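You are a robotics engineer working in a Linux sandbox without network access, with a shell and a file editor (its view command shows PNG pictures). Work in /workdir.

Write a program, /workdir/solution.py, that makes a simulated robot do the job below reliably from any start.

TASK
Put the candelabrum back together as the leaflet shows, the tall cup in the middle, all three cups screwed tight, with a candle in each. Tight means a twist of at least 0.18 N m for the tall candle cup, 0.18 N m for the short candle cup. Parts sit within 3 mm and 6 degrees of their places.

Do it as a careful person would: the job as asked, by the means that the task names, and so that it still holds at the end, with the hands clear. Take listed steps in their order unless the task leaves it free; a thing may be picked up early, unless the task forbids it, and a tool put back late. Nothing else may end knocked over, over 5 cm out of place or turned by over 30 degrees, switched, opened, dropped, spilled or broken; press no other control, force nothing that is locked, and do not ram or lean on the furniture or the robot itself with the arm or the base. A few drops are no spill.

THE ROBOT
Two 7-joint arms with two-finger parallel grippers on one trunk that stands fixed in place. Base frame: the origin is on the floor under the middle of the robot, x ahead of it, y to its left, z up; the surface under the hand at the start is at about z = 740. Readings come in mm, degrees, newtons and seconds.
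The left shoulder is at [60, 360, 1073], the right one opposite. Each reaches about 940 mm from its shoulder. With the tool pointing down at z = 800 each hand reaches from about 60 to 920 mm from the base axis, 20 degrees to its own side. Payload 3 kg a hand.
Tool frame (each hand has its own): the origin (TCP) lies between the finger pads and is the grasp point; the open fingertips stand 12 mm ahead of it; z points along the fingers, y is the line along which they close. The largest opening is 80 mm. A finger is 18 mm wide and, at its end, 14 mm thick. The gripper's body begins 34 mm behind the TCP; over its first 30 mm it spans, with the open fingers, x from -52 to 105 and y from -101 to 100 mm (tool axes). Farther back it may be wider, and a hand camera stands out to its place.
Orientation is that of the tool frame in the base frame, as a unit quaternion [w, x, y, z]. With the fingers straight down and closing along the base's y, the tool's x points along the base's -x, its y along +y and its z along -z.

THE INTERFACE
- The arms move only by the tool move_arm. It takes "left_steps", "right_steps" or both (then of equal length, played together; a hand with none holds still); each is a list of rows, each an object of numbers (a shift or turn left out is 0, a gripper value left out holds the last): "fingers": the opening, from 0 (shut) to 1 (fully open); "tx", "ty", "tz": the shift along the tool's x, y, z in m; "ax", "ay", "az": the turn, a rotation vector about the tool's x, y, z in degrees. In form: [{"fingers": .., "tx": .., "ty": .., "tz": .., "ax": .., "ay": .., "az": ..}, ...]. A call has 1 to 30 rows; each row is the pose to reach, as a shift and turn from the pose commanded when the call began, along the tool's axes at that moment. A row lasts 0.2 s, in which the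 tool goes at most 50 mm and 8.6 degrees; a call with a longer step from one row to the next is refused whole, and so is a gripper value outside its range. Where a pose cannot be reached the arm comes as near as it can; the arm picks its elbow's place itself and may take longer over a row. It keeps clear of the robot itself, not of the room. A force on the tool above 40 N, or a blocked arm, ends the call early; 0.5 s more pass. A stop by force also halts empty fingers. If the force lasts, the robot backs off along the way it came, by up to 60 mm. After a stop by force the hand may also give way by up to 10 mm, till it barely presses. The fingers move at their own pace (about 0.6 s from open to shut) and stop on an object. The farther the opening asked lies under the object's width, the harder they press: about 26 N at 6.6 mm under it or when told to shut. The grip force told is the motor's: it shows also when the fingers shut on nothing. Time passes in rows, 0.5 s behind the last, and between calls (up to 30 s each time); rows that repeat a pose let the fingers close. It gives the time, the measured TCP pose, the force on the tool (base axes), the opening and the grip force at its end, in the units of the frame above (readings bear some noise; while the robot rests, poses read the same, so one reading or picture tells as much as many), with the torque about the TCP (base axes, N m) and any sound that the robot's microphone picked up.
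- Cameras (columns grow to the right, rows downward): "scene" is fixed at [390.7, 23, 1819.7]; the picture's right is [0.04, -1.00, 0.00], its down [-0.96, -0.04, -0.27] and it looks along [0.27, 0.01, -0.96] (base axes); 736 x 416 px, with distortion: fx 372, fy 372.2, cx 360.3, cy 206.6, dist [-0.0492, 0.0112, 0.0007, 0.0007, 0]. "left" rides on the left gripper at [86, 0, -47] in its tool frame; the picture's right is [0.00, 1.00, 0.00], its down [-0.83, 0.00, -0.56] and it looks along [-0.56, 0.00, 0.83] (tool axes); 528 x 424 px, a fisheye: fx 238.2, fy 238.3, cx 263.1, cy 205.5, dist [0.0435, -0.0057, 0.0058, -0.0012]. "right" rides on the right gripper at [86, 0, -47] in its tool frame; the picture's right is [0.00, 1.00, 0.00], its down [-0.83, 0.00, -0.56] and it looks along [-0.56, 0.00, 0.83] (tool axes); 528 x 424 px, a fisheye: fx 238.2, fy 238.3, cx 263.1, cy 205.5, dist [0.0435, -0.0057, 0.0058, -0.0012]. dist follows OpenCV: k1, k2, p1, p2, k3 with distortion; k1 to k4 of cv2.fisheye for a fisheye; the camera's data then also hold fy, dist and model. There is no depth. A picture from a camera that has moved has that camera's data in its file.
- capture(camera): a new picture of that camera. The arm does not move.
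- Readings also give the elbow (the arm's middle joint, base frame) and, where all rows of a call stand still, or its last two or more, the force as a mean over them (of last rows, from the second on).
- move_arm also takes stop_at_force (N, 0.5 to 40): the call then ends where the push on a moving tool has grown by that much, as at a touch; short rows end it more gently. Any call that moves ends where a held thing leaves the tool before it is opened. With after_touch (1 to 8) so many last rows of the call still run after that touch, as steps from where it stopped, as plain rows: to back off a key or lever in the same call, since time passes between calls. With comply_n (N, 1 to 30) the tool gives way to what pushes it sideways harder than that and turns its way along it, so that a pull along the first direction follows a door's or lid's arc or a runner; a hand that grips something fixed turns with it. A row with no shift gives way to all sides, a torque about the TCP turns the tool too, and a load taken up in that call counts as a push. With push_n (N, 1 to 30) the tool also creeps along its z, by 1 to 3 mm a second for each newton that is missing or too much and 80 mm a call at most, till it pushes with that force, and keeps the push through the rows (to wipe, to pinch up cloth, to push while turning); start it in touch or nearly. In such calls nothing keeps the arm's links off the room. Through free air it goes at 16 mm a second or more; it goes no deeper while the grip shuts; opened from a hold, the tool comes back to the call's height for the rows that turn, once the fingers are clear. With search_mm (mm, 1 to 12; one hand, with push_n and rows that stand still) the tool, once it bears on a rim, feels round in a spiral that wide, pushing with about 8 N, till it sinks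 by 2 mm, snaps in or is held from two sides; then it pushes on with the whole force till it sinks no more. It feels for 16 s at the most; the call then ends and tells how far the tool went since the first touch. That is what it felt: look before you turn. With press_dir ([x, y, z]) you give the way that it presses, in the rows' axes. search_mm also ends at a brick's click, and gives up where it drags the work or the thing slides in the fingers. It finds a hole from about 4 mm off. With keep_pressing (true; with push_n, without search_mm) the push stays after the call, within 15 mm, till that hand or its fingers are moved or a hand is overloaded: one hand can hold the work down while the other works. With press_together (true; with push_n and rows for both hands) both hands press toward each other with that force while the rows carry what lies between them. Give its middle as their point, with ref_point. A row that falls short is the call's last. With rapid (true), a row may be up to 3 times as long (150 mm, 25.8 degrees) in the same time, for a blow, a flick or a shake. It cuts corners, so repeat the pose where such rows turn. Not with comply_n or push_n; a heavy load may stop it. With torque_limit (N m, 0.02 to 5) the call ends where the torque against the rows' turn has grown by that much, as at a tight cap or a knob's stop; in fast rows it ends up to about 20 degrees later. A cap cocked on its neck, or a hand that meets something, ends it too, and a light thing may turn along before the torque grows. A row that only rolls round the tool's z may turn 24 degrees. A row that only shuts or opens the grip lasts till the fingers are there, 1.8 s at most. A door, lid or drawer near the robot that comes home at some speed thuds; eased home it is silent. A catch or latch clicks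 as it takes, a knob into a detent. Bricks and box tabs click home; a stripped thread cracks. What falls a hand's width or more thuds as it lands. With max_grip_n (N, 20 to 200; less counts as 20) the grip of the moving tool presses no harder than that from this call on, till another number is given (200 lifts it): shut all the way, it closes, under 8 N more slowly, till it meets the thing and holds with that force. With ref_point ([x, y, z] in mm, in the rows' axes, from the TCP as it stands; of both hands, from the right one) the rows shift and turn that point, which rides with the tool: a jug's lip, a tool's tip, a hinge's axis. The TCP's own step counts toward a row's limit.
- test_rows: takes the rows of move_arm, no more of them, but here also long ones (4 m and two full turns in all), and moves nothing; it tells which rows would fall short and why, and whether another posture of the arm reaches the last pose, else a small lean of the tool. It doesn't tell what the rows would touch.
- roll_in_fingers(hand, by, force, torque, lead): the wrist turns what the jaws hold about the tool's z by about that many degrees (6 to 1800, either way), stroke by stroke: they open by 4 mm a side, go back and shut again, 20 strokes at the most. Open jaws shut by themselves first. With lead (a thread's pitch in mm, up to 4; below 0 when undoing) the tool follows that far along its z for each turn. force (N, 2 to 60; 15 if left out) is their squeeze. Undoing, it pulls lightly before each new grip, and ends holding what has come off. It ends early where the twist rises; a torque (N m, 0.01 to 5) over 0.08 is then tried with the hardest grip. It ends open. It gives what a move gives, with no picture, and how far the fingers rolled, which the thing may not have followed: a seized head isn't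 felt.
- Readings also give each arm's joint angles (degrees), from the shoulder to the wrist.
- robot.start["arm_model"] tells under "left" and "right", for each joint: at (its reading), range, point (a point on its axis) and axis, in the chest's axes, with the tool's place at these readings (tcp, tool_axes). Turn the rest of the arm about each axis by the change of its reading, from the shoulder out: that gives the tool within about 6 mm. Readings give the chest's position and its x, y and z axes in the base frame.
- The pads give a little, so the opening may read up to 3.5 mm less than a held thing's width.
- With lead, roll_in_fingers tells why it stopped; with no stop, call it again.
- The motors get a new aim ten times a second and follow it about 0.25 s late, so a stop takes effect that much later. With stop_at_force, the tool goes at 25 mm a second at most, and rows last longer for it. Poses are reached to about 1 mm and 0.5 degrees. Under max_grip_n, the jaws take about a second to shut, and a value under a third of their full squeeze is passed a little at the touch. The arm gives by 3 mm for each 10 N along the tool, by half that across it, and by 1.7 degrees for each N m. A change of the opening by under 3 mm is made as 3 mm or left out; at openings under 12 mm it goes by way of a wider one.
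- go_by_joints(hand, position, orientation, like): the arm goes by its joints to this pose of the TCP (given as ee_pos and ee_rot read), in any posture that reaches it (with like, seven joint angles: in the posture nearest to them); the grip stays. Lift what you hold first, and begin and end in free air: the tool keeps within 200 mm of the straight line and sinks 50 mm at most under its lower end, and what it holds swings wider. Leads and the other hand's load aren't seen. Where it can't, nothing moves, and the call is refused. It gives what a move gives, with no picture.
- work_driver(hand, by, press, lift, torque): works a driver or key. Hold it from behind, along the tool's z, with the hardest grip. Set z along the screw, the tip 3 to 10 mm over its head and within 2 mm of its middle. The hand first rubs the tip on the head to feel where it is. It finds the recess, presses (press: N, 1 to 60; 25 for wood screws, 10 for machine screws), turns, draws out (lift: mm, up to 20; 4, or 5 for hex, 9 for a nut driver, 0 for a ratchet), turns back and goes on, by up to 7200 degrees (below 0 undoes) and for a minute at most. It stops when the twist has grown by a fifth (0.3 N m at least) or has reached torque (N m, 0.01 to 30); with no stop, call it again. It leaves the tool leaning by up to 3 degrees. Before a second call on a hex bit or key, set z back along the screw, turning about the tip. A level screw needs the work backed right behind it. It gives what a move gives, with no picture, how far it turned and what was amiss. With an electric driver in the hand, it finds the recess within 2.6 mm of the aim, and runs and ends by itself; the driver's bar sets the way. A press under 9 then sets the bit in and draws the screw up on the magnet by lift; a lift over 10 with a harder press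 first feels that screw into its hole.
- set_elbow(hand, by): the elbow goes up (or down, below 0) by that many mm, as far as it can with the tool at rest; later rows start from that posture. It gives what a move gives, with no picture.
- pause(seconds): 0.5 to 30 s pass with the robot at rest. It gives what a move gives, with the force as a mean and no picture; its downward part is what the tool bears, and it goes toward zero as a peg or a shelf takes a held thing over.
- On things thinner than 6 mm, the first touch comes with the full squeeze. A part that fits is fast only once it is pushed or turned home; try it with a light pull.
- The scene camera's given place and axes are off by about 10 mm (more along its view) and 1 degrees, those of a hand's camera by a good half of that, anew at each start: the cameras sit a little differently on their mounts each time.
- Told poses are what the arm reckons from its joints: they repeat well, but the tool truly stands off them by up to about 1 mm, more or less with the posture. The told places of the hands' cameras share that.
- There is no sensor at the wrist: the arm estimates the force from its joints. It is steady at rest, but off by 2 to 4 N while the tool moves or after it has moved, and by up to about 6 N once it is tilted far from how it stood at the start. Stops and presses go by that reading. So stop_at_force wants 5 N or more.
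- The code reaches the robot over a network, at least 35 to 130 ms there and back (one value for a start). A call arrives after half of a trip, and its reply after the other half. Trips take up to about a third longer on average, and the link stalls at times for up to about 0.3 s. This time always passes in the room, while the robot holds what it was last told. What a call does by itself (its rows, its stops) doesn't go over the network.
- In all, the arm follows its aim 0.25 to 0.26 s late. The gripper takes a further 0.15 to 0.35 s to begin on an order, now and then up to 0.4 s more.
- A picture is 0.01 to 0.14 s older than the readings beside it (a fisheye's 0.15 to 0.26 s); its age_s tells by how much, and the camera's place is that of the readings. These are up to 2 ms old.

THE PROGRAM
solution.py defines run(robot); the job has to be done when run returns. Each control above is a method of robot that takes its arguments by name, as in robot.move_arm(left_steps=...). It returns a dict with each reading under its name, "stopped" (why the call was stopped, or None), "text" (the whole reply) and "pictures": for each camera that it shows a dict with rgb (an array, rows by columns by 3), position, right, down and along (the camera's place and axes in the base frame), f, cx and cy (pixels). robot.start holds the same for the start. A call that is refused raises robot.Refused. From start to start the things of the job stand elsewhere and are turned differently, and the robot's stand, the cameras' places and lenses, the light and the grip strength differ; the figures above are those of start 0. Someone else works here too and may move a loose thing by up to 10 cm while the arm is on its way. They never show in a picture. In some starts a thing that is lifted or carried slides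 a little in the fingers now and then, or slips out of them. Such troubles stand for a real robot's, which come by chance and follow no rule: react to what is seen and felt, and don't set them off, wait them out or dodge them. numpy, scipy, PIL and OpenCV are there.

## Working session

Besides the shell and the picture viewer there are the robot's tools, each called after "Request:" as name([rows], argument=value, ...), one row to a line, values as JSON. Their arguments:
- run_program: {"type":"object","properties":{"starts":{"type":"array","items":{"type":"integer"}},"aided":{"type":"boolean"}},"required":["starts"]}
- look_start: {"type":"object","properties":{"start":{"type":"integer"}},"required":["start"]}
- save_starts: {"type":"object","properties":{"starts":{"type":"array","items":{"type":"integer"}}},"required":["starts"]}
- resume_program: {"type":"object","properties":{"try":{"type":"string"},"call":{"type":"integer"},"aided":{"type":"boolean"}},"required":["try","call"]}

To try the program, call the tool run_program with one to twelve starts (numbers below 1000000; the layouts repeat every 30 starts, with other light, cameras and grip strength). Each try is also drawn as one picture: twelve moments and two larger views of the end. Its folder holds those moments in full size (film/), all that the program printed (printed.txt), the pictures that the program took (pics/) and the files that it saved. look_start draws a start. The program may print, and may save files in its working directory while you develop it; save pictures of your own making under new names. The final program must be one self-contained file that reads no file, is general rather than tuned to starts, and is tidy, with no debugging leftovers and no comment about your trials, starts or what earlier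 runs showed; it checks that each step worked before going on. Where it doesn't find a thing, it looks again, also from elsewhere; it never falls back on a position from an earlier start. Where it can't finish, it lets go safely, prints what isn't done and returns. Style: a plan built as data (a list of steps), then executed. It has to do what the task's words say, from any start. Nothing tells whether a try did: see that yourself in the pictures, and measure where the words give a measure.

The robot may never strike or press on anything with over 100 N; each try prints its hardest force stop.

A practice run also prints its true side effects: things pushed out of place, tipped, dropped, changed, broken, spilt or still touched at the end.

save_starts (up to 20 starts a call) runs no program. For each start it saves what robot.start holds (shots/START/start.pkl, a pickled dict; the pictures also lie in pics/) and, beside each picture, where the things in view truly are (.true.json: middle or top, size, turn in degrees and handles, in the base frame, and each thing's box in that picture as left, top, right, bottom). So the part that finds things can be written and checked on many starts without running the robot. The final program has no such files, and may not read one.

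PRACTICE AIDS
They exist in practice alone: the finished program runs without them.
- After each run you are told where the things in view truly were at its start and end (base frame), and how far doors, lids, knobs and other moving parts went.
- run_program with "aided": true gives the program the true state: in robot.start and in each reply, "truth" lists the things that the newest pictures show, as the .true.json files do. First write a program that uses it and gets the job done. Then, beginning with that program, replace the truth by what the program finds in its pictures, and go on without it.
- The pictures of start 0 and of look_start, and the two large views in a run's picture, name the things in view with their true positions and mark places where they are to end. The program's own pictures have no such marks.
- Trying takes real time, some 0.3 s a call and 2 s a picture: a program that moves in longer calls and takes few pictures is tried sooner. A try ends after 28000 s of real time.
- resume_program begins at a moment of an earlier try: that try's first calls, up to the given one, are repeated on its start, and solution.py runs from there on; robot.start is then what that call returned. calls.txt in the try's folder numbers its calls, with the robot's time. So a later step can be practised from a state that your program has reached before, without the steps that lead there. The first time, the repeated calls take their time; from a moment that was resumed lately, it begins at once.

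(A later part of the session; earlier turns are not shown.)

```bash
cd /workdir; cat src/a_head.py src/e_arm.py src/f_hand.py
```

```text
"""Puts the candelabrum together as its leaflet shows.

The hand cameras survey the table, calibrate themselves on what they see and find each part by
fitting its outline. A list of steps is then worked off; every grasp and path is tested against
a model of the arm and the room, and every step is checked by sight or touch.
Lengths are in mm, angles in degrees, forces in N.
"""
from contextlib import suppress
from dataclasses import dataclass, field, replace
from itertools import islice

import cv2
import numpy as np
from scipy import ndimage
from scipy.optimize import least_squares
from scipy.spatial import cKDTree
from scipy.spatial.transform import Rotation

TABLE = 740.0
UP = np.array([0.0, 0.0, 1.0])
HANDS = ("left", "right")


class Upset(Exception):
    """Something isn't as expected; the step is to be tried again."""


class NoWay(Upset):
    """The hand has no free way to where it should go."""


class Stuck(Upset):
    """There seems to be no way to go on, with the things as they are thought to lie."""


class Dropped(Upset):
    """A part has slipped out of the fingers."""

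    def __init__(self, part):
        super().__init__(f"the {part.kind.name} slipped out of the fingers")
        self.part = part


class Failed(Exception):
    """A step that can't be finished."""


# ---------------------------------------------------------------- geometry

def turn(vector):
    """The rotation matrix of a rotation vector in degrees."""
    return Rotation.from_rotvec(vector, degrees=True).as_matrix()


def turn_of(matrix):
    return Rotation.from_matrix(matrix).as_rotvec(degrees=True)


def matrix_of(quaternion):
    return Rotation.from_quat(np.roll(quaternion, -1)).as_matrix()


def heading(yaw):
    return np.array([np.cos(np.radians(yaw)), np.sin(np.radians(yaw)), 0.0])


def yaw_of(vector):
    return float(np.degrees(np.arctan2(vector[1], vector[0])))


def wrap(angle):
    return (angle + 180.0) % 360.0 - 180.0


def apart(a, b):
    """The distance of two points as seen from above."""
    return float(np.hypot(a[0] - b[0], a[1] - b[1]))


def ramp(value, low, high):
    return np.clip((value - low) / (high - low), 0.0, 1.0)


def disc(radius):
    return cv2.getStructuringElement(cv2.MORPH_ELLIPSE, (2 * radius + 1, 2 * radius + 1))


def opened(mask, radius):
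    return cv2.morphologyEx(mask.astype(np.uint8), cv2.MORPH_OPEN, disc(radius)) > 0


# ---------------------------------------------------------------- the arms
# A pose is (x, y, z, yaw, pitch): the fingers close along a level line, and lean toward yaw by
# pitch. Yaw isn't wrapped, so it also tells which way the wrist is wound.

def tool_axes(poses):
    yaw, pitch = np.radians(poses[..., 3:4]), np.radians(poses[..., 4:5])
    ahead = np.concatenate([np.cos(yaw), np.sin(yaw), 0 * yaw], -1)
    return np.stack([-np.cos(pitch) * ahead - np.sin(pitch) * UP, np.cross(UP, ahead),
                     np.sin(pitch) * ahead - np.cos(pitch) * UP], -1)


def raised(pose, by):
    return pose + np.array([0.0, 0.0, by, 0.0, 0.0])


def between(waypoints, step=14.0, spin=7.0):
    """Poses along the straight legs through these waypoints, without the first."""
    legs = []
    for a, b in zip(waypoints, waypoints[1:]):
        count = max(np.linalg.norm(b[:3] - a[:3]) / step, np.linalg.norm(b[3:] - a[3:]) / spin, 1)
        legs.append(np.linspace(a, b, int(np.ceil(count)) + 1)[1:])
    return np.vstack(legs)


def finger_balls(opening):
    """Balls (x, y, z, radius with a margin) that cover the fingers, in the tool frame."""
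    return np.array([(x, side * (opening / 2 + out), z, 5.5) for side in (1, -1) for x in (-6, 0, 6)
                     for out, z in ((3, 9), (11, 9), (11, 0), (17, -10), (23, -22), (23, -30))])


PALM_BALLS = np.array(
    [(x, y, -45, 17) for x in (-13, 0, 13) for y in np.linspace(-90, 90, 13)]
    + [(0, y, z, 31) for y in np.linspace(-78, 78, 7) for z in (-68, -95)]
    + [(-43, y, z, 14) for y in (-8, 8) for z in (-49, -61, -73)]
    + [(45, 0, -77, 14), (60, 0, -70, 14)]
    + [ball for y in (-7, 7) for ball in ((88, y, -52, 15), (97, y, -66, 17))]
    + [(0, y, -128, 40) for y in (-62, 62)] + [(0, 0, z, 58) for z in (-130, -170, -210, -250)], float)


class Arm:
    """The kinematics of one arm."""

    def __init__(self, name, start):
        model, chest = start["arm_model"][name], np.array(start["chest axes"], float)
        self.inward = -1.0 if name == "left" else 1.0
        self.first = np.array(model["at"], float)
        self.points = np.array(start["chest position"]) + np.array(model["point"]) @ chest
        self.axes = np.array(model["axis"]) @ chest
        self.axes /= np.linalg.norm(self.axes, axis=1, keepdims=True)
        self.tcp = np.array(start[name + "_ee_pos"], float)
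        self.rot = matrix_of(start[name + "_ee_rot"])
        self.shoulder = self.points[0]
        self.limits = np.array(model["range"], float) + (6, -6)
        self.limits[3] = 41, 172
        self.limits[4] = -110, 110
        self.limits[6] += 7, -7

    def chain(self, angles):
        """Points on the joints' axes, these axes, the TCP and the tool's axes, for many postures."""
        rot, shift = np.eye(3), np.zeros((len(angles), 3))
        points, axes = [], []
        for point, axis, angle in zip(self.points, self.axes, np.radians(angles - self.first).T):
            points.append(rot @ point + shift)
            cross = np.cross(np.eye(3), axis)
            rot = rot @ (np.eye(3) + np.sin(angle)[:, None, None] * cross
                         + (1 - np.cos(angle))[:, None, None] * (cross @ cross))
            axes.append(rot @ axis)
            shift = points[-1] - rot @ point
        return np.stack(points, 1), np.stack(axes, 1), rot @ self.tcp + shift, rot @ self.rot

    def improve(self, angles, poses, locked=()):
        """The least change of the joints toward these poses, and what they missed them by."""
        points, axes, tcp, rot = self.chain(angles)
        miss = np.c_[poses[:, :3] - tcp, 150 * np.cross(rot, tool_axes(poses), axis=1).sum(2)]
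        slopes = np.concatenate([np.cross(axes, tcp[:, None] - points), 300 * axes], 2)
        slopes[:, list(locked)] = 0.0
        step = np.linalg.solve(slopes @ slopes.transpose(0, 2, 1) + 30 * np.eye(7),
                               slopes @ miss[..., None])[..., 0]
        step /= np.maximum(1, np.abs(step).max(1, keepdims=True) / 0.35)
        return angles + np.degrees(step), np.linalg.norm(miss, axis=1)

    def solve(self, poses):
        """The usual postures for these poses, and which of them the arm reaches with room to spare.

        In them the elbow is up, and the upper arm never points outward.
        """
        flange = poses[:, :3] - 207 * tool_axes(poses)[..., 2] - self.shoulder
        bearing = np.degrees(np.arctan2(flange[:, 1], flange[:, 0]))
        angles = np.tile([0.0, 10.0, 0.0, 115.0, 0.0, 55.0, 0.0], (len(poses), 1))
        angles[:, 0] = (bearing * self.inward).clip(3) * self.inward * np.sign(self.axes[0, 2])
        angles[:, 6] = (poses[:, 3] - bearing) * np.sign(self.axes[6, 2])
        for _ in range(16):
            angles, miss = self.improve(angles, poses, locked=[0])
            angles[:, 3] = angles[:, 3].clip(33, 178)
        within = (angles > self.limits[:, 0]) & (angles < self.limits[:, 1])
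        wrist_steady = (np.abs(angles[:, 4]) < 70) | (angles[:, 5] > 20)
        return angles, within.all(1) & wrist_steady & (miss < 1.5)

    def follow(self, angles, pose):
        """The posture that the robot itself takes for a pose close by; it drifts from the usual one."""
        for _ in range(2):
            angles = self.improve(angles[None], pose[None])[0][0]
        return angles

    def has_drifted(self, angles, usual):
        """Whether the elbow is far from its usual place, or sticks out to the side more than usual."""
        now, meant = self.chain(np.array([angles, usual]))[0][:, 3] - self.shoulder
        sticks_out = -self.inward * now[1] > max(48, 12 - self.inward * meant[1])
        return sticks_out or np.linalg.norm(now - meant) > 45

    def link_balls(self, angles):
        """Balls that cover the wrist, the forearm and the elbow in these postures."""
        points, axes, tcp, rot = self.chain(angles)
        wrist, elbow = points[:, 5], points[:, 3]
        back = axes[:, 4] * np.sign(((elbow - wrist) * axes[:, 4]).sum(1, keepdims=True))
        side = axes[:, 5] * self.inward * np.sign(self.axes[5, 1])
        middles = [(wrist + tcp - 207 * rot[..., 2]) / 2] + [
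            wrist + along * back + out * side
            for along, out in ((0, 0), (0, 72), (65, 80), (130, 72), (195, 40), (260, 0), (340, 0))]
        middles += [elbow + 58 * axes[:, 3], elbow - 58 * axes[:, 3]]
        radii = np.tile([68.0, 72, 76, 72, 70, 75, 80, 85, 62, 62], (len(angles), 1))
        return np.dstack([np.stack(middles, 1), radii])

    def wound_up(self, pose):
        """The pose, turned so far clockwise that the wrist has no half turn left that way."""
        limit = (self.limits[6] * np.sign(self.axes[6, 2])).min()
        return np.r_[pose[:3], yaw_of(pose[:3] - self.shoulder) + limit + 70, pose[4]]

    def within_reach(self, pose):
        """The pose, shifted level if the arm would have to stretch or fold up for it."""
        flange = pose[:3] - 207 * tool_axes(pose)[:, 2] - self.shoulder
        out = np.hypot(*flange[:2])
        wanted = np.clip(out, 340 if flange[2] < 170 else 290, 84 + np.sqrt(700 ** 2 - flange[2] ** 2))
        return pose + np.r_[flange[:2] / out * (wanted - out), 0, 0, 0]


def distance_to(cylinders, points):
    """How far each point is from the nearest of these upright cylinders."""
    nearest = np.full(points.shape[:-1], 500.0)
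    for x, y, radius, top in cylinders:
        aside = np.hypot(points[..., 0] - x, points[..., 1] - y) - radius
        nearest = np.minimum(nearest, np.hypot(aside.clip(0), (points[..., 2] - top).clip(0)))
    return nearest


SPARE = 16.0                    # how much wider than a part the fingers open for it


class Hand:
    """One arm with its gripper and camera."""

    def __init__(self, robot, reading, name):
        self.robot, self.reading, self.name = robot, reading, name
        self.arm, self.eye = Arm(name, robot.start), Eye()
        self.held = None            # the part in the fingers
        self.hold = None            # a copy of that part, placed in the tool frame

    @property
    def pos(self):
        return np.array(self.reading[self.name + "_ee_pos"], float)

    @property
    def rot(self):
        return matrix_of(self.reading[self.name + "_ee_rot"])

    @property
    def angles(self):
        return np.array(self.reading[self.name + "_joint angles"], float)

    @property
    def opening(self):
        return float(self.reading[self.name + "_gripper_width"])

    @property
    def pose(self):
        rot = self.rot
        yaw = yaw_of(np.cross(rot[:, 1], UP))
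        wound = yaw_of(self.pos - self.arm.shoulder) + self.angles[6] * np.sign(self.arm.axes[6, 2])
        pitch = np.degrees(np.arctan2(rot[:, 2] @ heading(yaw), -rot[2, 2]))
        return np.r_[self.pos, wound + wrap(yaw - wound), pitch]

    def call(self, control, **arguments):
        """Runs one of the robot's controls; tells why it stopped, if it did."""
        try:
            self.reading.update(getattr(self.robot, control)(**arguments))
        except self.robot.Refused as refusal:
            raise Upset(f"the robot refused: {refusal}") from refusal
        stop = self.reading["stopped"]
        if self.held and (self.opening < 0.4 * self.held.kind.width or "left the tool" in (stop or "")):
            raise Dropped(self.let_slip())
        return stop

    def rows(self, rows, **options):
        return self.call("move_arm", **{self.name + "_steps": rows}, **options)

    def move(self, *waypoints, pace=36.0, opening=None, **options):
        """Goes along straight legs, so many mm to a row; tells why it stopped, if it did."""
        poses = between([self.pose, *np.repeat(waypoints, 2, axis=0)], pace, 7.5)
        fingers = {} if opening is None else {"fingers": min(1.0, opening / 80)}
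        for batch in np.array_split(poses, -(-len(poses) // 26)):
            steps = np.c_[(batch[:, :3] - self.pos) @ self.rot / 1000, turn_of(self.rot.T @ tool_axes(batch))]
            stop = self.rows([dict(zip(("tx", "ty", "tz", "ax", "ay", "az"), step), **fingers)
                              for step in steps.tolist()], **options)
            if stop:
                return stop
        return None

    def go(self, *waypoints, **options):
        """A move through free air."""
        stop = self.move(*waypoints, **options)
        if stop:
            raise Upset(f"the {self.name} hand was stopped on its way: {stop}")

    def lower(self, pose, force, pace=4.0):
        """Goes slowly toward the pose till it touches something; tells how far it fell short."""
        self.move(pose, pace=pace, stop_at_force=force)
        return self.pos[2] - pose[2]

    def take_posture(self, angles):
        """Swings the elbow round while the tool stays where it is."""
        stop = self.call("go_by_joints", hand=self.name, position=self.pos.tolist(),
                         orientation=list(self.reading[self.name + "_ee_rot"]), like=angles.tolist())
        if stop:
            raise Upset(f"the {self.name} arm was stopped: {stop}")

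    def grip(self, opening, **options):
        self.rows([{"fingers": float(min(1.0, opening / 80))}], **options)

    def roll(self, by):
        """Turns the tool clockwise about its axis; tells the twist against that, in N m."""
        self.rows([{"az": by}])
        return self.reading[self.name + "_ft_torque"][2]

    def look(self):
        picture = self.robot.capture(camera=self.name)["pictures"][self.name]
        return View(self.eye, picture, self.pos, self.rot, self.opening, self.held and self.carried())

    def carried(self):
        """The held part where it is now."""
        return self.hold.riding(self.pos, self.rot)

    def let_slip(self):
        """Notes that the held part is gone from the fingers; returns it."""
        part, self.held, self.hold = self.held, None, None
        below = resting(part.kind, self.pos)
        part.pos, part.rot, part.state, part.tumbled = below.pos, below.rot, "lost", True
        return part

    def release(self):
        """Opens the fingers; returns the part that they held."""
        part, carried, opening = self.held, self.carried(), opening_for(self.hold)
        self.held = self.hold = None
        part.pos, part.rot, part.state = carried.pos, carried.rot, "loose"
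        part.moves += 1
        self.grip(opening)
        return part


def askew(hold):
    """The angle between the held part's axis and the faces of the fingers."""
    return np.degrees(np.arcsin(min(1.0, abs(hold.rot[1, 2]))))


def by_ends(hold):
    return askew(hold) > 60


def width_of(hold):
    """The opening at which the fingers meet the part."""
    angle = np.radians(askew(hold))
    return hold.kind.height if by_ends(hold) else (hold.kind.width + 18 * np.sin(angle)) / np.cos(angle)


def opening_for(hold):
    return min(80.0, width_of(hold) + SPARE)


def hold_of(part, pose):
    """The part in the tool frame once the fingers have shut on it at this pose, and centred it."""
    axes = tool_axes(pose)
    hold = replace(part, pos=(part.pos - pose[:3]) @ axes, rot=axes.T @ part.rot, state="held")
    gripped = hold.middle if by_ends(hold) else hold.at((0, 0, -hold.pos @ hold.rot[:, 2]))
    hold.pos[1] -= gripped[1]
    return hold
```

```bash
cd /workdir; cat src/j_plan.py src/g_bench.py
```

```text
# ---------------------------------------------------------------- the plan

@dataclass(eq=False)
class Step:
    action: str                 # put or tighten
    kind: Kind
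    post: int
    seat: float                 # the height of the part's foot over the table afterwards
    entry: float = 179.0        # the height of what it goes onto or into
    part: Part = None           # the one that it has been done with

    def __str__(self):
        return f"{self.action} the {self.kind.name} ({'middle' if self.post == MIDDLE else 'side'})"


PLAN = [
    Step("put", BELL, MIDDLE, 35.0),
    Step("put", STEM, MIDDLE, 55.0),
    Step("put", BALL, MIDDLE, 95.0),
    Step("put", COLLAR, MIDDLE, 123.0),
    Step("put", ARM, MIDDLE, 133.0),
    Step("put", SPOOL, MIDDLE, 145.0),
    Step("put", PAN, MIDDLE, 163.0),
    Step("put", TALL_CUP, MIDDLE, 171.0),
    Step("tighten", TALL_CUP, MIDDLE, 166.5),
    Step("put", PAN, ONE_SIDE, 145.0, 160.0),
    Step("put", PAN, OTHER_SIDE, 145.0, 160.0),
    Step("put", SHORT_CUP, OTHER_SIDE, 152.5, 160.0),
    Step("tighten", SHORT_CUP, OTHER_SIDE, 148.5),
    Step("put", SHORT_CUP, ONE_SIDE, 152.5, 160.0),
    Step("tighten", SHORT_CUP, ONE_SIDE, 148.5),
    Step("put", CANDLE, ONE_SIDE, 166.3, 184.5),
    Step("put", CANDLE, OTHER_SIDE, 166.3, 184.5),
    Step("put", CANDLE, MIDDLE, 193.3, 211.5),
]
TRIES = 14                      # for each step; handing a part on or moving one aside counts, too


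class Job(Worker):
    """Works the plan off."""

    def __init__(self, robot):
        super().__init__(robot)
        self.to_do = [replace(step) for step in PLAN]

    def work(self):
        self.persist(self.survey)
        while self.to_do:
            self.persist(lambda: self.advance(self.to_do[0]))
            self.to_do.pop(0)

    def persist(self, task):
        """Repeats the task till it's through; it returns False while it isn't."""
        stuck = 0
        for _ in range(TRIES):
            try:
                if task() is not False:
                    return
            except Upset as upset:
                stuck += isinstance(upset, Stuck)
                if stuck > 1:
                    raise Failed(upset) from upset
                print(f"Trying again: {upset}.")
                self.back_off()
                for part in self.which("loose") if isinstance(upset, Stuck) else ():
                    part.state = "lost"
        raise Failed("it went wrong too often")

    def busy_hand(self):
        return max(self.hands, key=lambda hand: (bool(hand.held), apart(hand.pos, PARKED[hand.name])))

    def back_off(self):
        hand = self.busy_hand()
        if hand.pos[2] < TABLE + 260:
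            with suppress(Upset):
                hand.go(hand.arm.within_reach(raised(hand.pose, 55)), pace=20.0)

    def advance(self, step):
        """Does the step, or the next thing that it needs; tells whether it's done."""
        self.find_lost(self.busy_hand())
        step.part = step.part or (self.tighten(step) if step.action == "tighten" else self.bring(step))
        if step.part:
            self.confirm(step)
        return step.part is not None

    def bring(self, step):
        """Puts a part onto its post and returns it; returns None if it had to move something first."""
        hand = self.busy_hand()
        if not hand.held:
            if self.cross_arm().state != "fitted" and self.make_room(step):
                return None
            hand = self.fetch(step)
        entry = self.approach(hand, hand.hold, step) if hand.held.kind is step.kind else None
        return self.put_down(hand) if entry is None else self.mount(hand, step, entry)

    def fetch(self, step):
        """Picks up a part for the step: if it can, so that it can go straight to its post."""
        parts = sorted((part for part in self.which("loose") if part.kind is step.kind),
                       key=lambda part: apart(part.pos, self.base.pos))
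        self.wanted = None
        for part in parts:
            for hand, grasp in self.grasps(part):
                if self.approach(hand, hold_of(part, grasp), step) is not None:
                    self.pick(hand, part, grasp)
                    return hand
        return self.pick_to_move(self.handiest(parts))

    def pick_to_move(self, part, waiting=()):
        """Picks up the part to put it elsewhere, or else a neighbour that keeps the hands from it."""
        for hand, grasp in self.moving_grasps(part):
            self.pick(hand, part, grasp)
            return hand
        blockers = self.blockers(part, waiting) if len(waiting) < 2 else []
        if not blockers:
            raise Stuck(f"no hand can get at the {part.kind.name}")
        self.wanted = part
        return self.pick_to_move(self.handiest(blockers), (*waiting, part))

    def handiest(self, parts):
        """The first of these parts that a hand can get at, if there is one."""
        return min(parts, key=lambda part: not any(self.grasps(part)))

    def moving_grasps(self, part):
        """The grasps from which a hand can set the part elsewhere."""
        for hand, grasp in self.grasps(part):
            if self.resting_pose(hand, part, hold_of(part, grasp)) is not None:
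                yield hand, grasp

    def blockers(self, part, waiting):
        """As few neighbours as will let a hand at the part once they are gone."""
        everything = self.parts
        gone = sorted((other for other in self.which("loose") if other not in (self.base, part, *waiting)
                       and gap_between(other, part) < 300), key=lambda other: -gap_between(other, part))
        for stays in [None, *gone]:
            self.parts = [other for other in everything if other not in gone or other is stays]
            free = any(self.moving_grasps(part))
            self.parts = everything
            if free:
                gone = [other for other in gone if other is not stays]
            elif stays is None:
                return []
        return gone

    def make_room(self, step):
        """Moves the base if it stands badly, or a part that the cross arm would shut in; tells if it did."""
        self.wanted = None
        if not self.suits(self.base.pos):
            self.move_base()
            return True
        shut_in = self.choose_swing() if step.kind is ARM else None
        if shut_in:
            self.put_down(self.pick_to_move(shut_in[0]))
        return bool(shut_in)

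    def swings(self):
        """Tries directions for the cross arm; for each that suits all steps, yields the finished stack."""
        hand = self.main_hand()
        across = yaw_of(self.base.pos - hand.arm.shoulder) + 90 * hand.arm.inward
        for by in (0, 15, -15, 30, -30, 45, -45, 60, -60, 75, -75, 90):
            self.swing, built = across + by, self.which("fitted")
            for step in self.to_do:
                model = resting(step.kind, (0, 0))
                holds = [hold_of(model, grasp_pose(model, 0, pitch, step.kind.grip))
                         for pitch in ((0, 12) if step.kind is CANDLE else (0,))]
                if step.action == "tighten":
                    if not any(self.cup_grasps(step, built)):
                        break
                    built.pop()
                elif all(self.approach(hand, hold, step, built) is None for hold in holds):
                    break
                built.append(self.seated(step.kind, step.post, step.seat))
            else:
                yield built

    def choose_swing(self):
        """Sets the direction of the cross arm that shuts in the fewest parts, and returns these."""
        near = [part for part in self.which("loose")
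                if part.kind not in (BASE, ARM) and apart(part.pos, self.base.pos) < 330]
        options = []
        for built in self.swings():
            shut_in = [part for part in near if not any(self.grasps(part, [self.base, *built[:-1]]))]
            options.append((shut_in, self.swing))
            if not shut_in:
                break
        shut_in, self.swing = min(options, key=lambda option: len(option[0]))
        return shut_in

    def suits(self, spot):
        """Whether all can be put together with the base at this spot."""
        home = self.base.pos
        self.base.pos = spot
        self.arrange()
        site = [self.base, *self.which("fitted")]
        suits = (apart(spot, self.main_hand().arm.shoulder) < WORKING_REACH
                 and all(any(self.grasps(part, site)) or not any(self.grasps(part, []))
                         for part in self.which("loose") if part is not self.base
                         and apart(part.pos, spot) < 330 and gap_between(part, self.base) > 0)
                 and any(self.swings()))
        self.base.pos = home
        self.arrange()
        return suits

    def move_base(self):
        """Carries the base to the nearest spot that suits, or first takes a part away from there."""
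        others = [part for part in self.which("loose") if part is not self.base]
        spots = self.base.pos + np.mgrid[-240:241:15, -240:241:15, 0:1].reshape(3, -1).T
        reach = np.linalg.norm((spots - self.main_hand().arm.shoulder)[:, :2], axis=1)
        spots = spots[(self.room.lookup(self.room.edge, spots) > 85) & (reach < WORKING_REACH - 8)]
        in_the_way = np.array([distance_to(columns(part), spots) < 88 for part in others])
        cost = np.linalg.norm(spots - self.base.pos, axis=1) + 90 * in_the_way.sum(0)
        for _ in range(30):
            best = cost.argmin()
            if self.suits(spots[best].copy()):
                break
            cost[np.linalg.norm(spots - spots[best], axis=1) < 25] = np.inf
        else:
            raise Stuck("there is no place to work on the base")
        if in_the_way[:, best].any():
            self.wanted = resting(BASE, spots[best])
            self.put_down(self.pick_to_move(others[in_the_way[:, best].argmax()]))
            return
        for hand, grasp in self.grasps(self.base):
            ends = np.array([raised(grasp + np.r_[by[:2], 0, 0, 0], lift) for lift in (0, 95)
                             for by in (np.zeros(3), spots[best] - self.base.pos)])
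            if self.clearance(hand, ends, BASE.width + SPARE, others).min() > 1:
                self.pick(hand, self.base, grasp)
                self.carry_base(hand, spots[best])
                return
        raise Stuck("the base is out of reach")

    def stand_back(self):
        """Puts down what a hand still holds, and takes both hands away."""
        for hand in sorted(self.hands, key=lambda each: each is not self.busy_hand()):
            for _ in range(3):
                try:
                    if hand.held:
                        self.put_down(hand)
                    self.travel(hand, PARKED[hand.name])
                    break
                except Upset:
                    self.back_off()


def run(robot):
    job = Job(robot)
    try:
        job.work()
        print("The candelabrum is put together.")
    except Failed as failure:
        print(f"Gave up: {failure}. Not done: " + "; ".join(map(str, job.to_do)) + ".")
    finally:
        job.stand_back()
# ---------------------------------------------------------------- getting about

PARKED = {"left": np.array([370.0, 400.0, 1100.0, 0.0, 0.0]),
          "right": np.array([380.0, -480.0, 1100.0, 0.0, 0.0])}
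YAWS = np.arange(-270, 271, 15)
HALF_TURNS = np.arange(-360, 361, 180)
PITCHES = (0, 12, -12, 24, -24, -35, -30, -47)  # of grasps on parts that stand
TIPPING_PITCHES = (24, -48, 20, 29, -44, -53)   # and of those that stand a lying part up


def grasp_pose(part, yaw, pitch, grip):
    pose = np.array([0.0, 0.0, 0.0, yaw, pitch])
    axes = tool_axes(pose)
    aim = part.middle if by_ends(hold_of(part, pose)) else part.at((0, 0, grip))
    pose[:3] = aim - (5 if part.stands else 6.5) * axes[:, 2]
    pose[2] = max(pose[2], part.span[0] + 1.5 - 12 * axes[2, 2] + 9 * abs(axes[2, 0]))
    return pose


def grasp_sets(part):
    """Sets of like poses that take the part, the most useful first.

    A part that lies is best taken aslant, to be stood up. Else it's taken from above to be laid
    elsewhere: by its sides, by its ends or askew.
    """
    kind = part.kind
    if part.stands:
        yaws = YAWS
        if kind is ARM:
            yaws = yaw_of(part.rot[:, 0]) + np.add.outer(HALF_TURNS, np.arange(-36, 37, 12))
        sets = [(yaws, pitch, kind.grip) for pitch in PITCHES]
    else:
        to_top = yaw_of(part.rot[:, 2])
        sets = [(to_top + HALF_TURNS[int(pitch > 0)::2], pitch, kind.grip) for pitch in TIPPING_PITCHES]
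        turned = ([0], [90], [18, -18], [36, -36]) if part.tilt > 75 else ([0],)
        sets += [(to_top + np.add.outer(HALF_TURNS, by), pitch, grip)
                 for by in turned for grip in (kind.grip, *kind.other_grips) for pitch in PITCHES]
    for yaws, pitch, grip in sets:
        yield np.array([grasp_pose(part, yaw, pitch, grip) for yaw in yaws.ravel()])


def hover_over(part):
    """How far over the grasp the fingers are clear of the part, and the camera has it in view."""
    top = TABLE + ROD.height if part.kind is BASE else part.span[1]
    return max(40.0, top + 25 - part.at((0, 0, part.kind.grip))[2])


def upright_pitch(hold):
    """The pitch at which the held part stands upright; held by its ends, it never does."""
    return 180.0 if by_ends(hold) else float(np.degrees(np.arctan2(-hold.rot[0, 2], -hold.rot[2, 2])))


def resting_pitches(part, hold):
    """The pitches at which the held part may be let go: upright, so that it falls upright, or as it lay."""
    upright = upright_pitch(hold)
    pitches = [pitch for pitch in dict.fromkeys(np.clip(upright, (-72, -55, -44), (48, 29, 24)))
               if abs(pitch - upright) < 0.7 * part.kind.tipping and askew(hold) < 10]
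    if not part.stands:
        pitches.append(0.0 if by_ends(hold) else upright - np.sign(upright) * max(part.kind.tilts))
    return pitches


def held_at(hold, foot, yaw):
    """The pose that brings the held part, upright, with its foot to this point."""
    pose = np.array([0.0, 0.0, 0.0, yaw, upright_pitch(hold)])
    pose[:3] = foot - tool_axes(pose) @ hold.pos
    return pose


def set_down_at(hold, spot, yaw, pitch):
    """The pose at which the held part touches the table with its middle over this spot."""
    pose = np.array([0.0, 0.0, 0.0, yaw, pitch])
    there = hold.riding(np.zeros(3), tool_axes(pose))
    pose[:3] = *(spot - there.middle)[:2], TABLE - there.span[0]
    return pose


def routes(arm, start, goal, lowest):
    """Ways from start to goal: up, across and down.

    Some level the tool on top, and some halt there to turn the wrist.
    """
    if apart(start, goal) < 25:
        yield [goal]
    in_front = arm.shoulder + 480 * heading(20 * arm.inward)
    for height in np.arange(max(start[2], goal[2], lowest), 1135, 30):
        for level in (False, True) if max(abs(start[4]), abs(goal[4])) > 22 else (False,):
            ends = [arm.within_reach(np.r_[pose[:2], height, pose[3], 0 if level else pose[4]])
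                    for pose in (start, goal)]
            up, down = ([raised(pose, min(45, height - pose[2]))] if level else [] for pose in (start, goal))
            yield [*up, *ends, *down, goal]
            for halt in ((start + goal) / 2, in_front):
                swings = [yaw_of(halt[:3] - arm.shoulder) - yaw_of(end[:3] - arm.shoulder) for end in ends]
                halts = [arm.within_reach(np.r_[halt[:2], height, end[3] + swing, end[4]])
                         for end, swing in zip(ends, swings)]
                yield [*up, ends[0], *halts, ends[1], *down, goal]


class Bench:
    """What is known of the table, and how the hands get about over it."""

    def __init__(self, robot):
        reading = dict(robot.start)
        self.left, self.right = self.hands = [Hand(robot, reading, name) for name in HANDS]
        self.parts = []
        self.room = None

    def other(self, hand):
        return self.right if hand is self.left else self.left

    def standing(self, but=None):
        """All parts that no hand holds."""
        return [part for part in self.parts if part.state != "held" and part is not but]

    def clearance(self, hand, poses, opening, parts, hold=None, target=None):
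        """The room left around the hand, its load and its arm at each pose; -100 if out of reach.

        The target is a part that only the fingers may touch.
        """
        angles, reached = hand.arm.solve(poses)
        gaps = np.full(len(poses), -100.0)
        if not reached.any():
            return gaps
        poses, links = poses[reached], hand.arm.link_balls(angles[reached])
        tips = finger_balls(opening)
        if hold is not None:
            points = hold.at(hold.kind.points[::5])
            tips = np.vstack([tips, np.c_[points, np.full(len(points), 3.0)]])
        balls = np.vstack([tips, PALM_BALLS])
        middles = poses[:, None, :3] + balls[:, :3] @ tool_axes(poses).transpose(0, 2, 1)
        middles = np.concatenate([middles, links[..., :3]], 1)
        distance = distance_to([c for part in parts for c in columns(part)], middles)
        if self.room:
            distance = np.minimum(distance, self.room.distance(middles))
        body = distance[:, len(tips):]
        np.minimum(body, middles[:, len(tips):, 2] - TABLE, out=body)
        idle = self.other(hand)
        parked = PARKED[idle.name]
        for *middle, radius in [(*raised(parked, 70)[:3], 125),
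                                *idle.arm.link_balls(idle.arm.solve(parked[None])[0])[0]]:
            np.minimum(body, np.linalg.norm(middles[:, len(tips):] - middle, axis=2) - radius, out=body)
        if target is not None:
            palm = slice(len(tips), len(balls))
            to_target = cKDTree(target.at(target.kind.points)).query(middles[:, palm])[0]
            distance[:, palm][to_target < balls[palm, 3] - 2] = 0.0
        gaps[reached] = (distance - np.r_[balls[:, 3], links[0, :, 3]]).min(1)
        return gaps

    def easy(self, hand, poses, lift, opening, parts, sweep=(), hold=None, target=None):
        """Those of the poses that the hand can get to and go down to, each with its least clearance.

        They also have room to turn by the angles of the sweep. Roomy ones that need little turning
        come first.
        """
        ways = [raised(poses, lift * share) for share in (0.0, 0.4, 1.0)]
        ways += [poses + (0, 0, 0, by, 0) for by in sweep]
        gaps = self.clearance(hand, np.vstack(ways), opening, parts, hold, target)
        gaps = gaps.reshape(len(ways), -1).min(0)
        turning = (np.abs(poses[:, 3] - hand.pose[3])
                   + 0.5 * np.abs(poses[:, 3] - yaw_of(poses[0, :3] - hand.arm.shoulder)))
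        cut_off = []
        for index in np.argsort(turning / 22 - np.minimum(gaps, 18)):
            if gaps[index] > 1 and all(abs(poses[index, 3] - yaw) > 20 for yaw in cut_off):
                if any(self.free_routes(hand, PARKED[hand.name], ways[2][index], opening, parts, hold)):
                    yield poses[index], gaps[index]
                else:
                    cut_off.append(poses[index, 3])

    def free_routes(self, hand, start, goal, opening, parts, hold):
        """Routes that have room all along, each better than the one before."""
        at_ends = self.clearance(hand, np.array([start, goal]), opening, parts, hold)
        lowest = TABLE + 100 + (hold.at(hold.kind.points)[:, 2].max() if hold else 0)
        best = -np.inf
        for route in routes(hand.arm, start, goal, lowest):
            poses = between([start, *route])
            if 25 - 0.25 * len(poses) < best:
                continue
            gaps = self.clearance(hand, poses, opening, parts, hold)
            off = [np.linalg.norm((poses - end) * (1, 1, 0, 1.5, 1.5), axis=1) for end in (start, goal)]
            if at_ends[0] == -100:
                gaps[(gaps == -100) & (np.linalg.norm(poses - start, axis=1) < 60)] = 25
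            excused = np.max([(25 - max(gap, 0)) * ramp(d, 70, 10) for gap, d in zip(at_ends, off)], 0)
            score = min(25, (gaps + excused.clip(0)).min()) - 0.25 * len(poses)
            if gaps.min() >= max(min(0, *at_ends) - 1, -20) and score > best:
                best = score
                yield route

    def travel(self, hand, goal, opening=None):
        """Goes to the goal by a free route, the other hand parked."""
        idle, parked = self.other(hand), PARKED[hand.name]
        if goal is not parked and apart(idle.pos, PARKED[idle.name]) > 30:
            self.travel(idle, PARKED[idle.name])
        width = max(hand.opening, opening or 0)
        for stops in ((hand.pose, goal), (hand.pose, parked, goal)):
            legs = [list(self.free_routes(hand, *ends, width, self.standing(), hand.hold))
                    for ends in zip(stops, stops[1:])]
            if all(legs):
                break
        else:
            raise NoWay(f"there is no free way for the {hand.name} hand")
        route = [corner for leg in legs for corner in leg[-1]]
        options = dict(pace=34.0 if hand.held else 42.0, opening=opening)
        ahead, angles = [], hand.angles
        for start, corner in zip([hand.pose, *route], route):
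            poses = between([start, corner])
            gaps = self.clearance(hand, poses, width, self.standing(), hand.hold)
            for pose, usual, gap in zip(poses, hand.arm.solve(poses)[0], gaps):
                angles = hand.arm.follow(angles, pose)
                if gap > 15 and hand.arm.has_drifted(angles, usual):
                    hand.go(*ahead, pose, **options)
                    hand.take_posture(usual)
                    ahead, angles = [], usual
            ahead.append(corner)
        hand.go(*ahead, **options)
```

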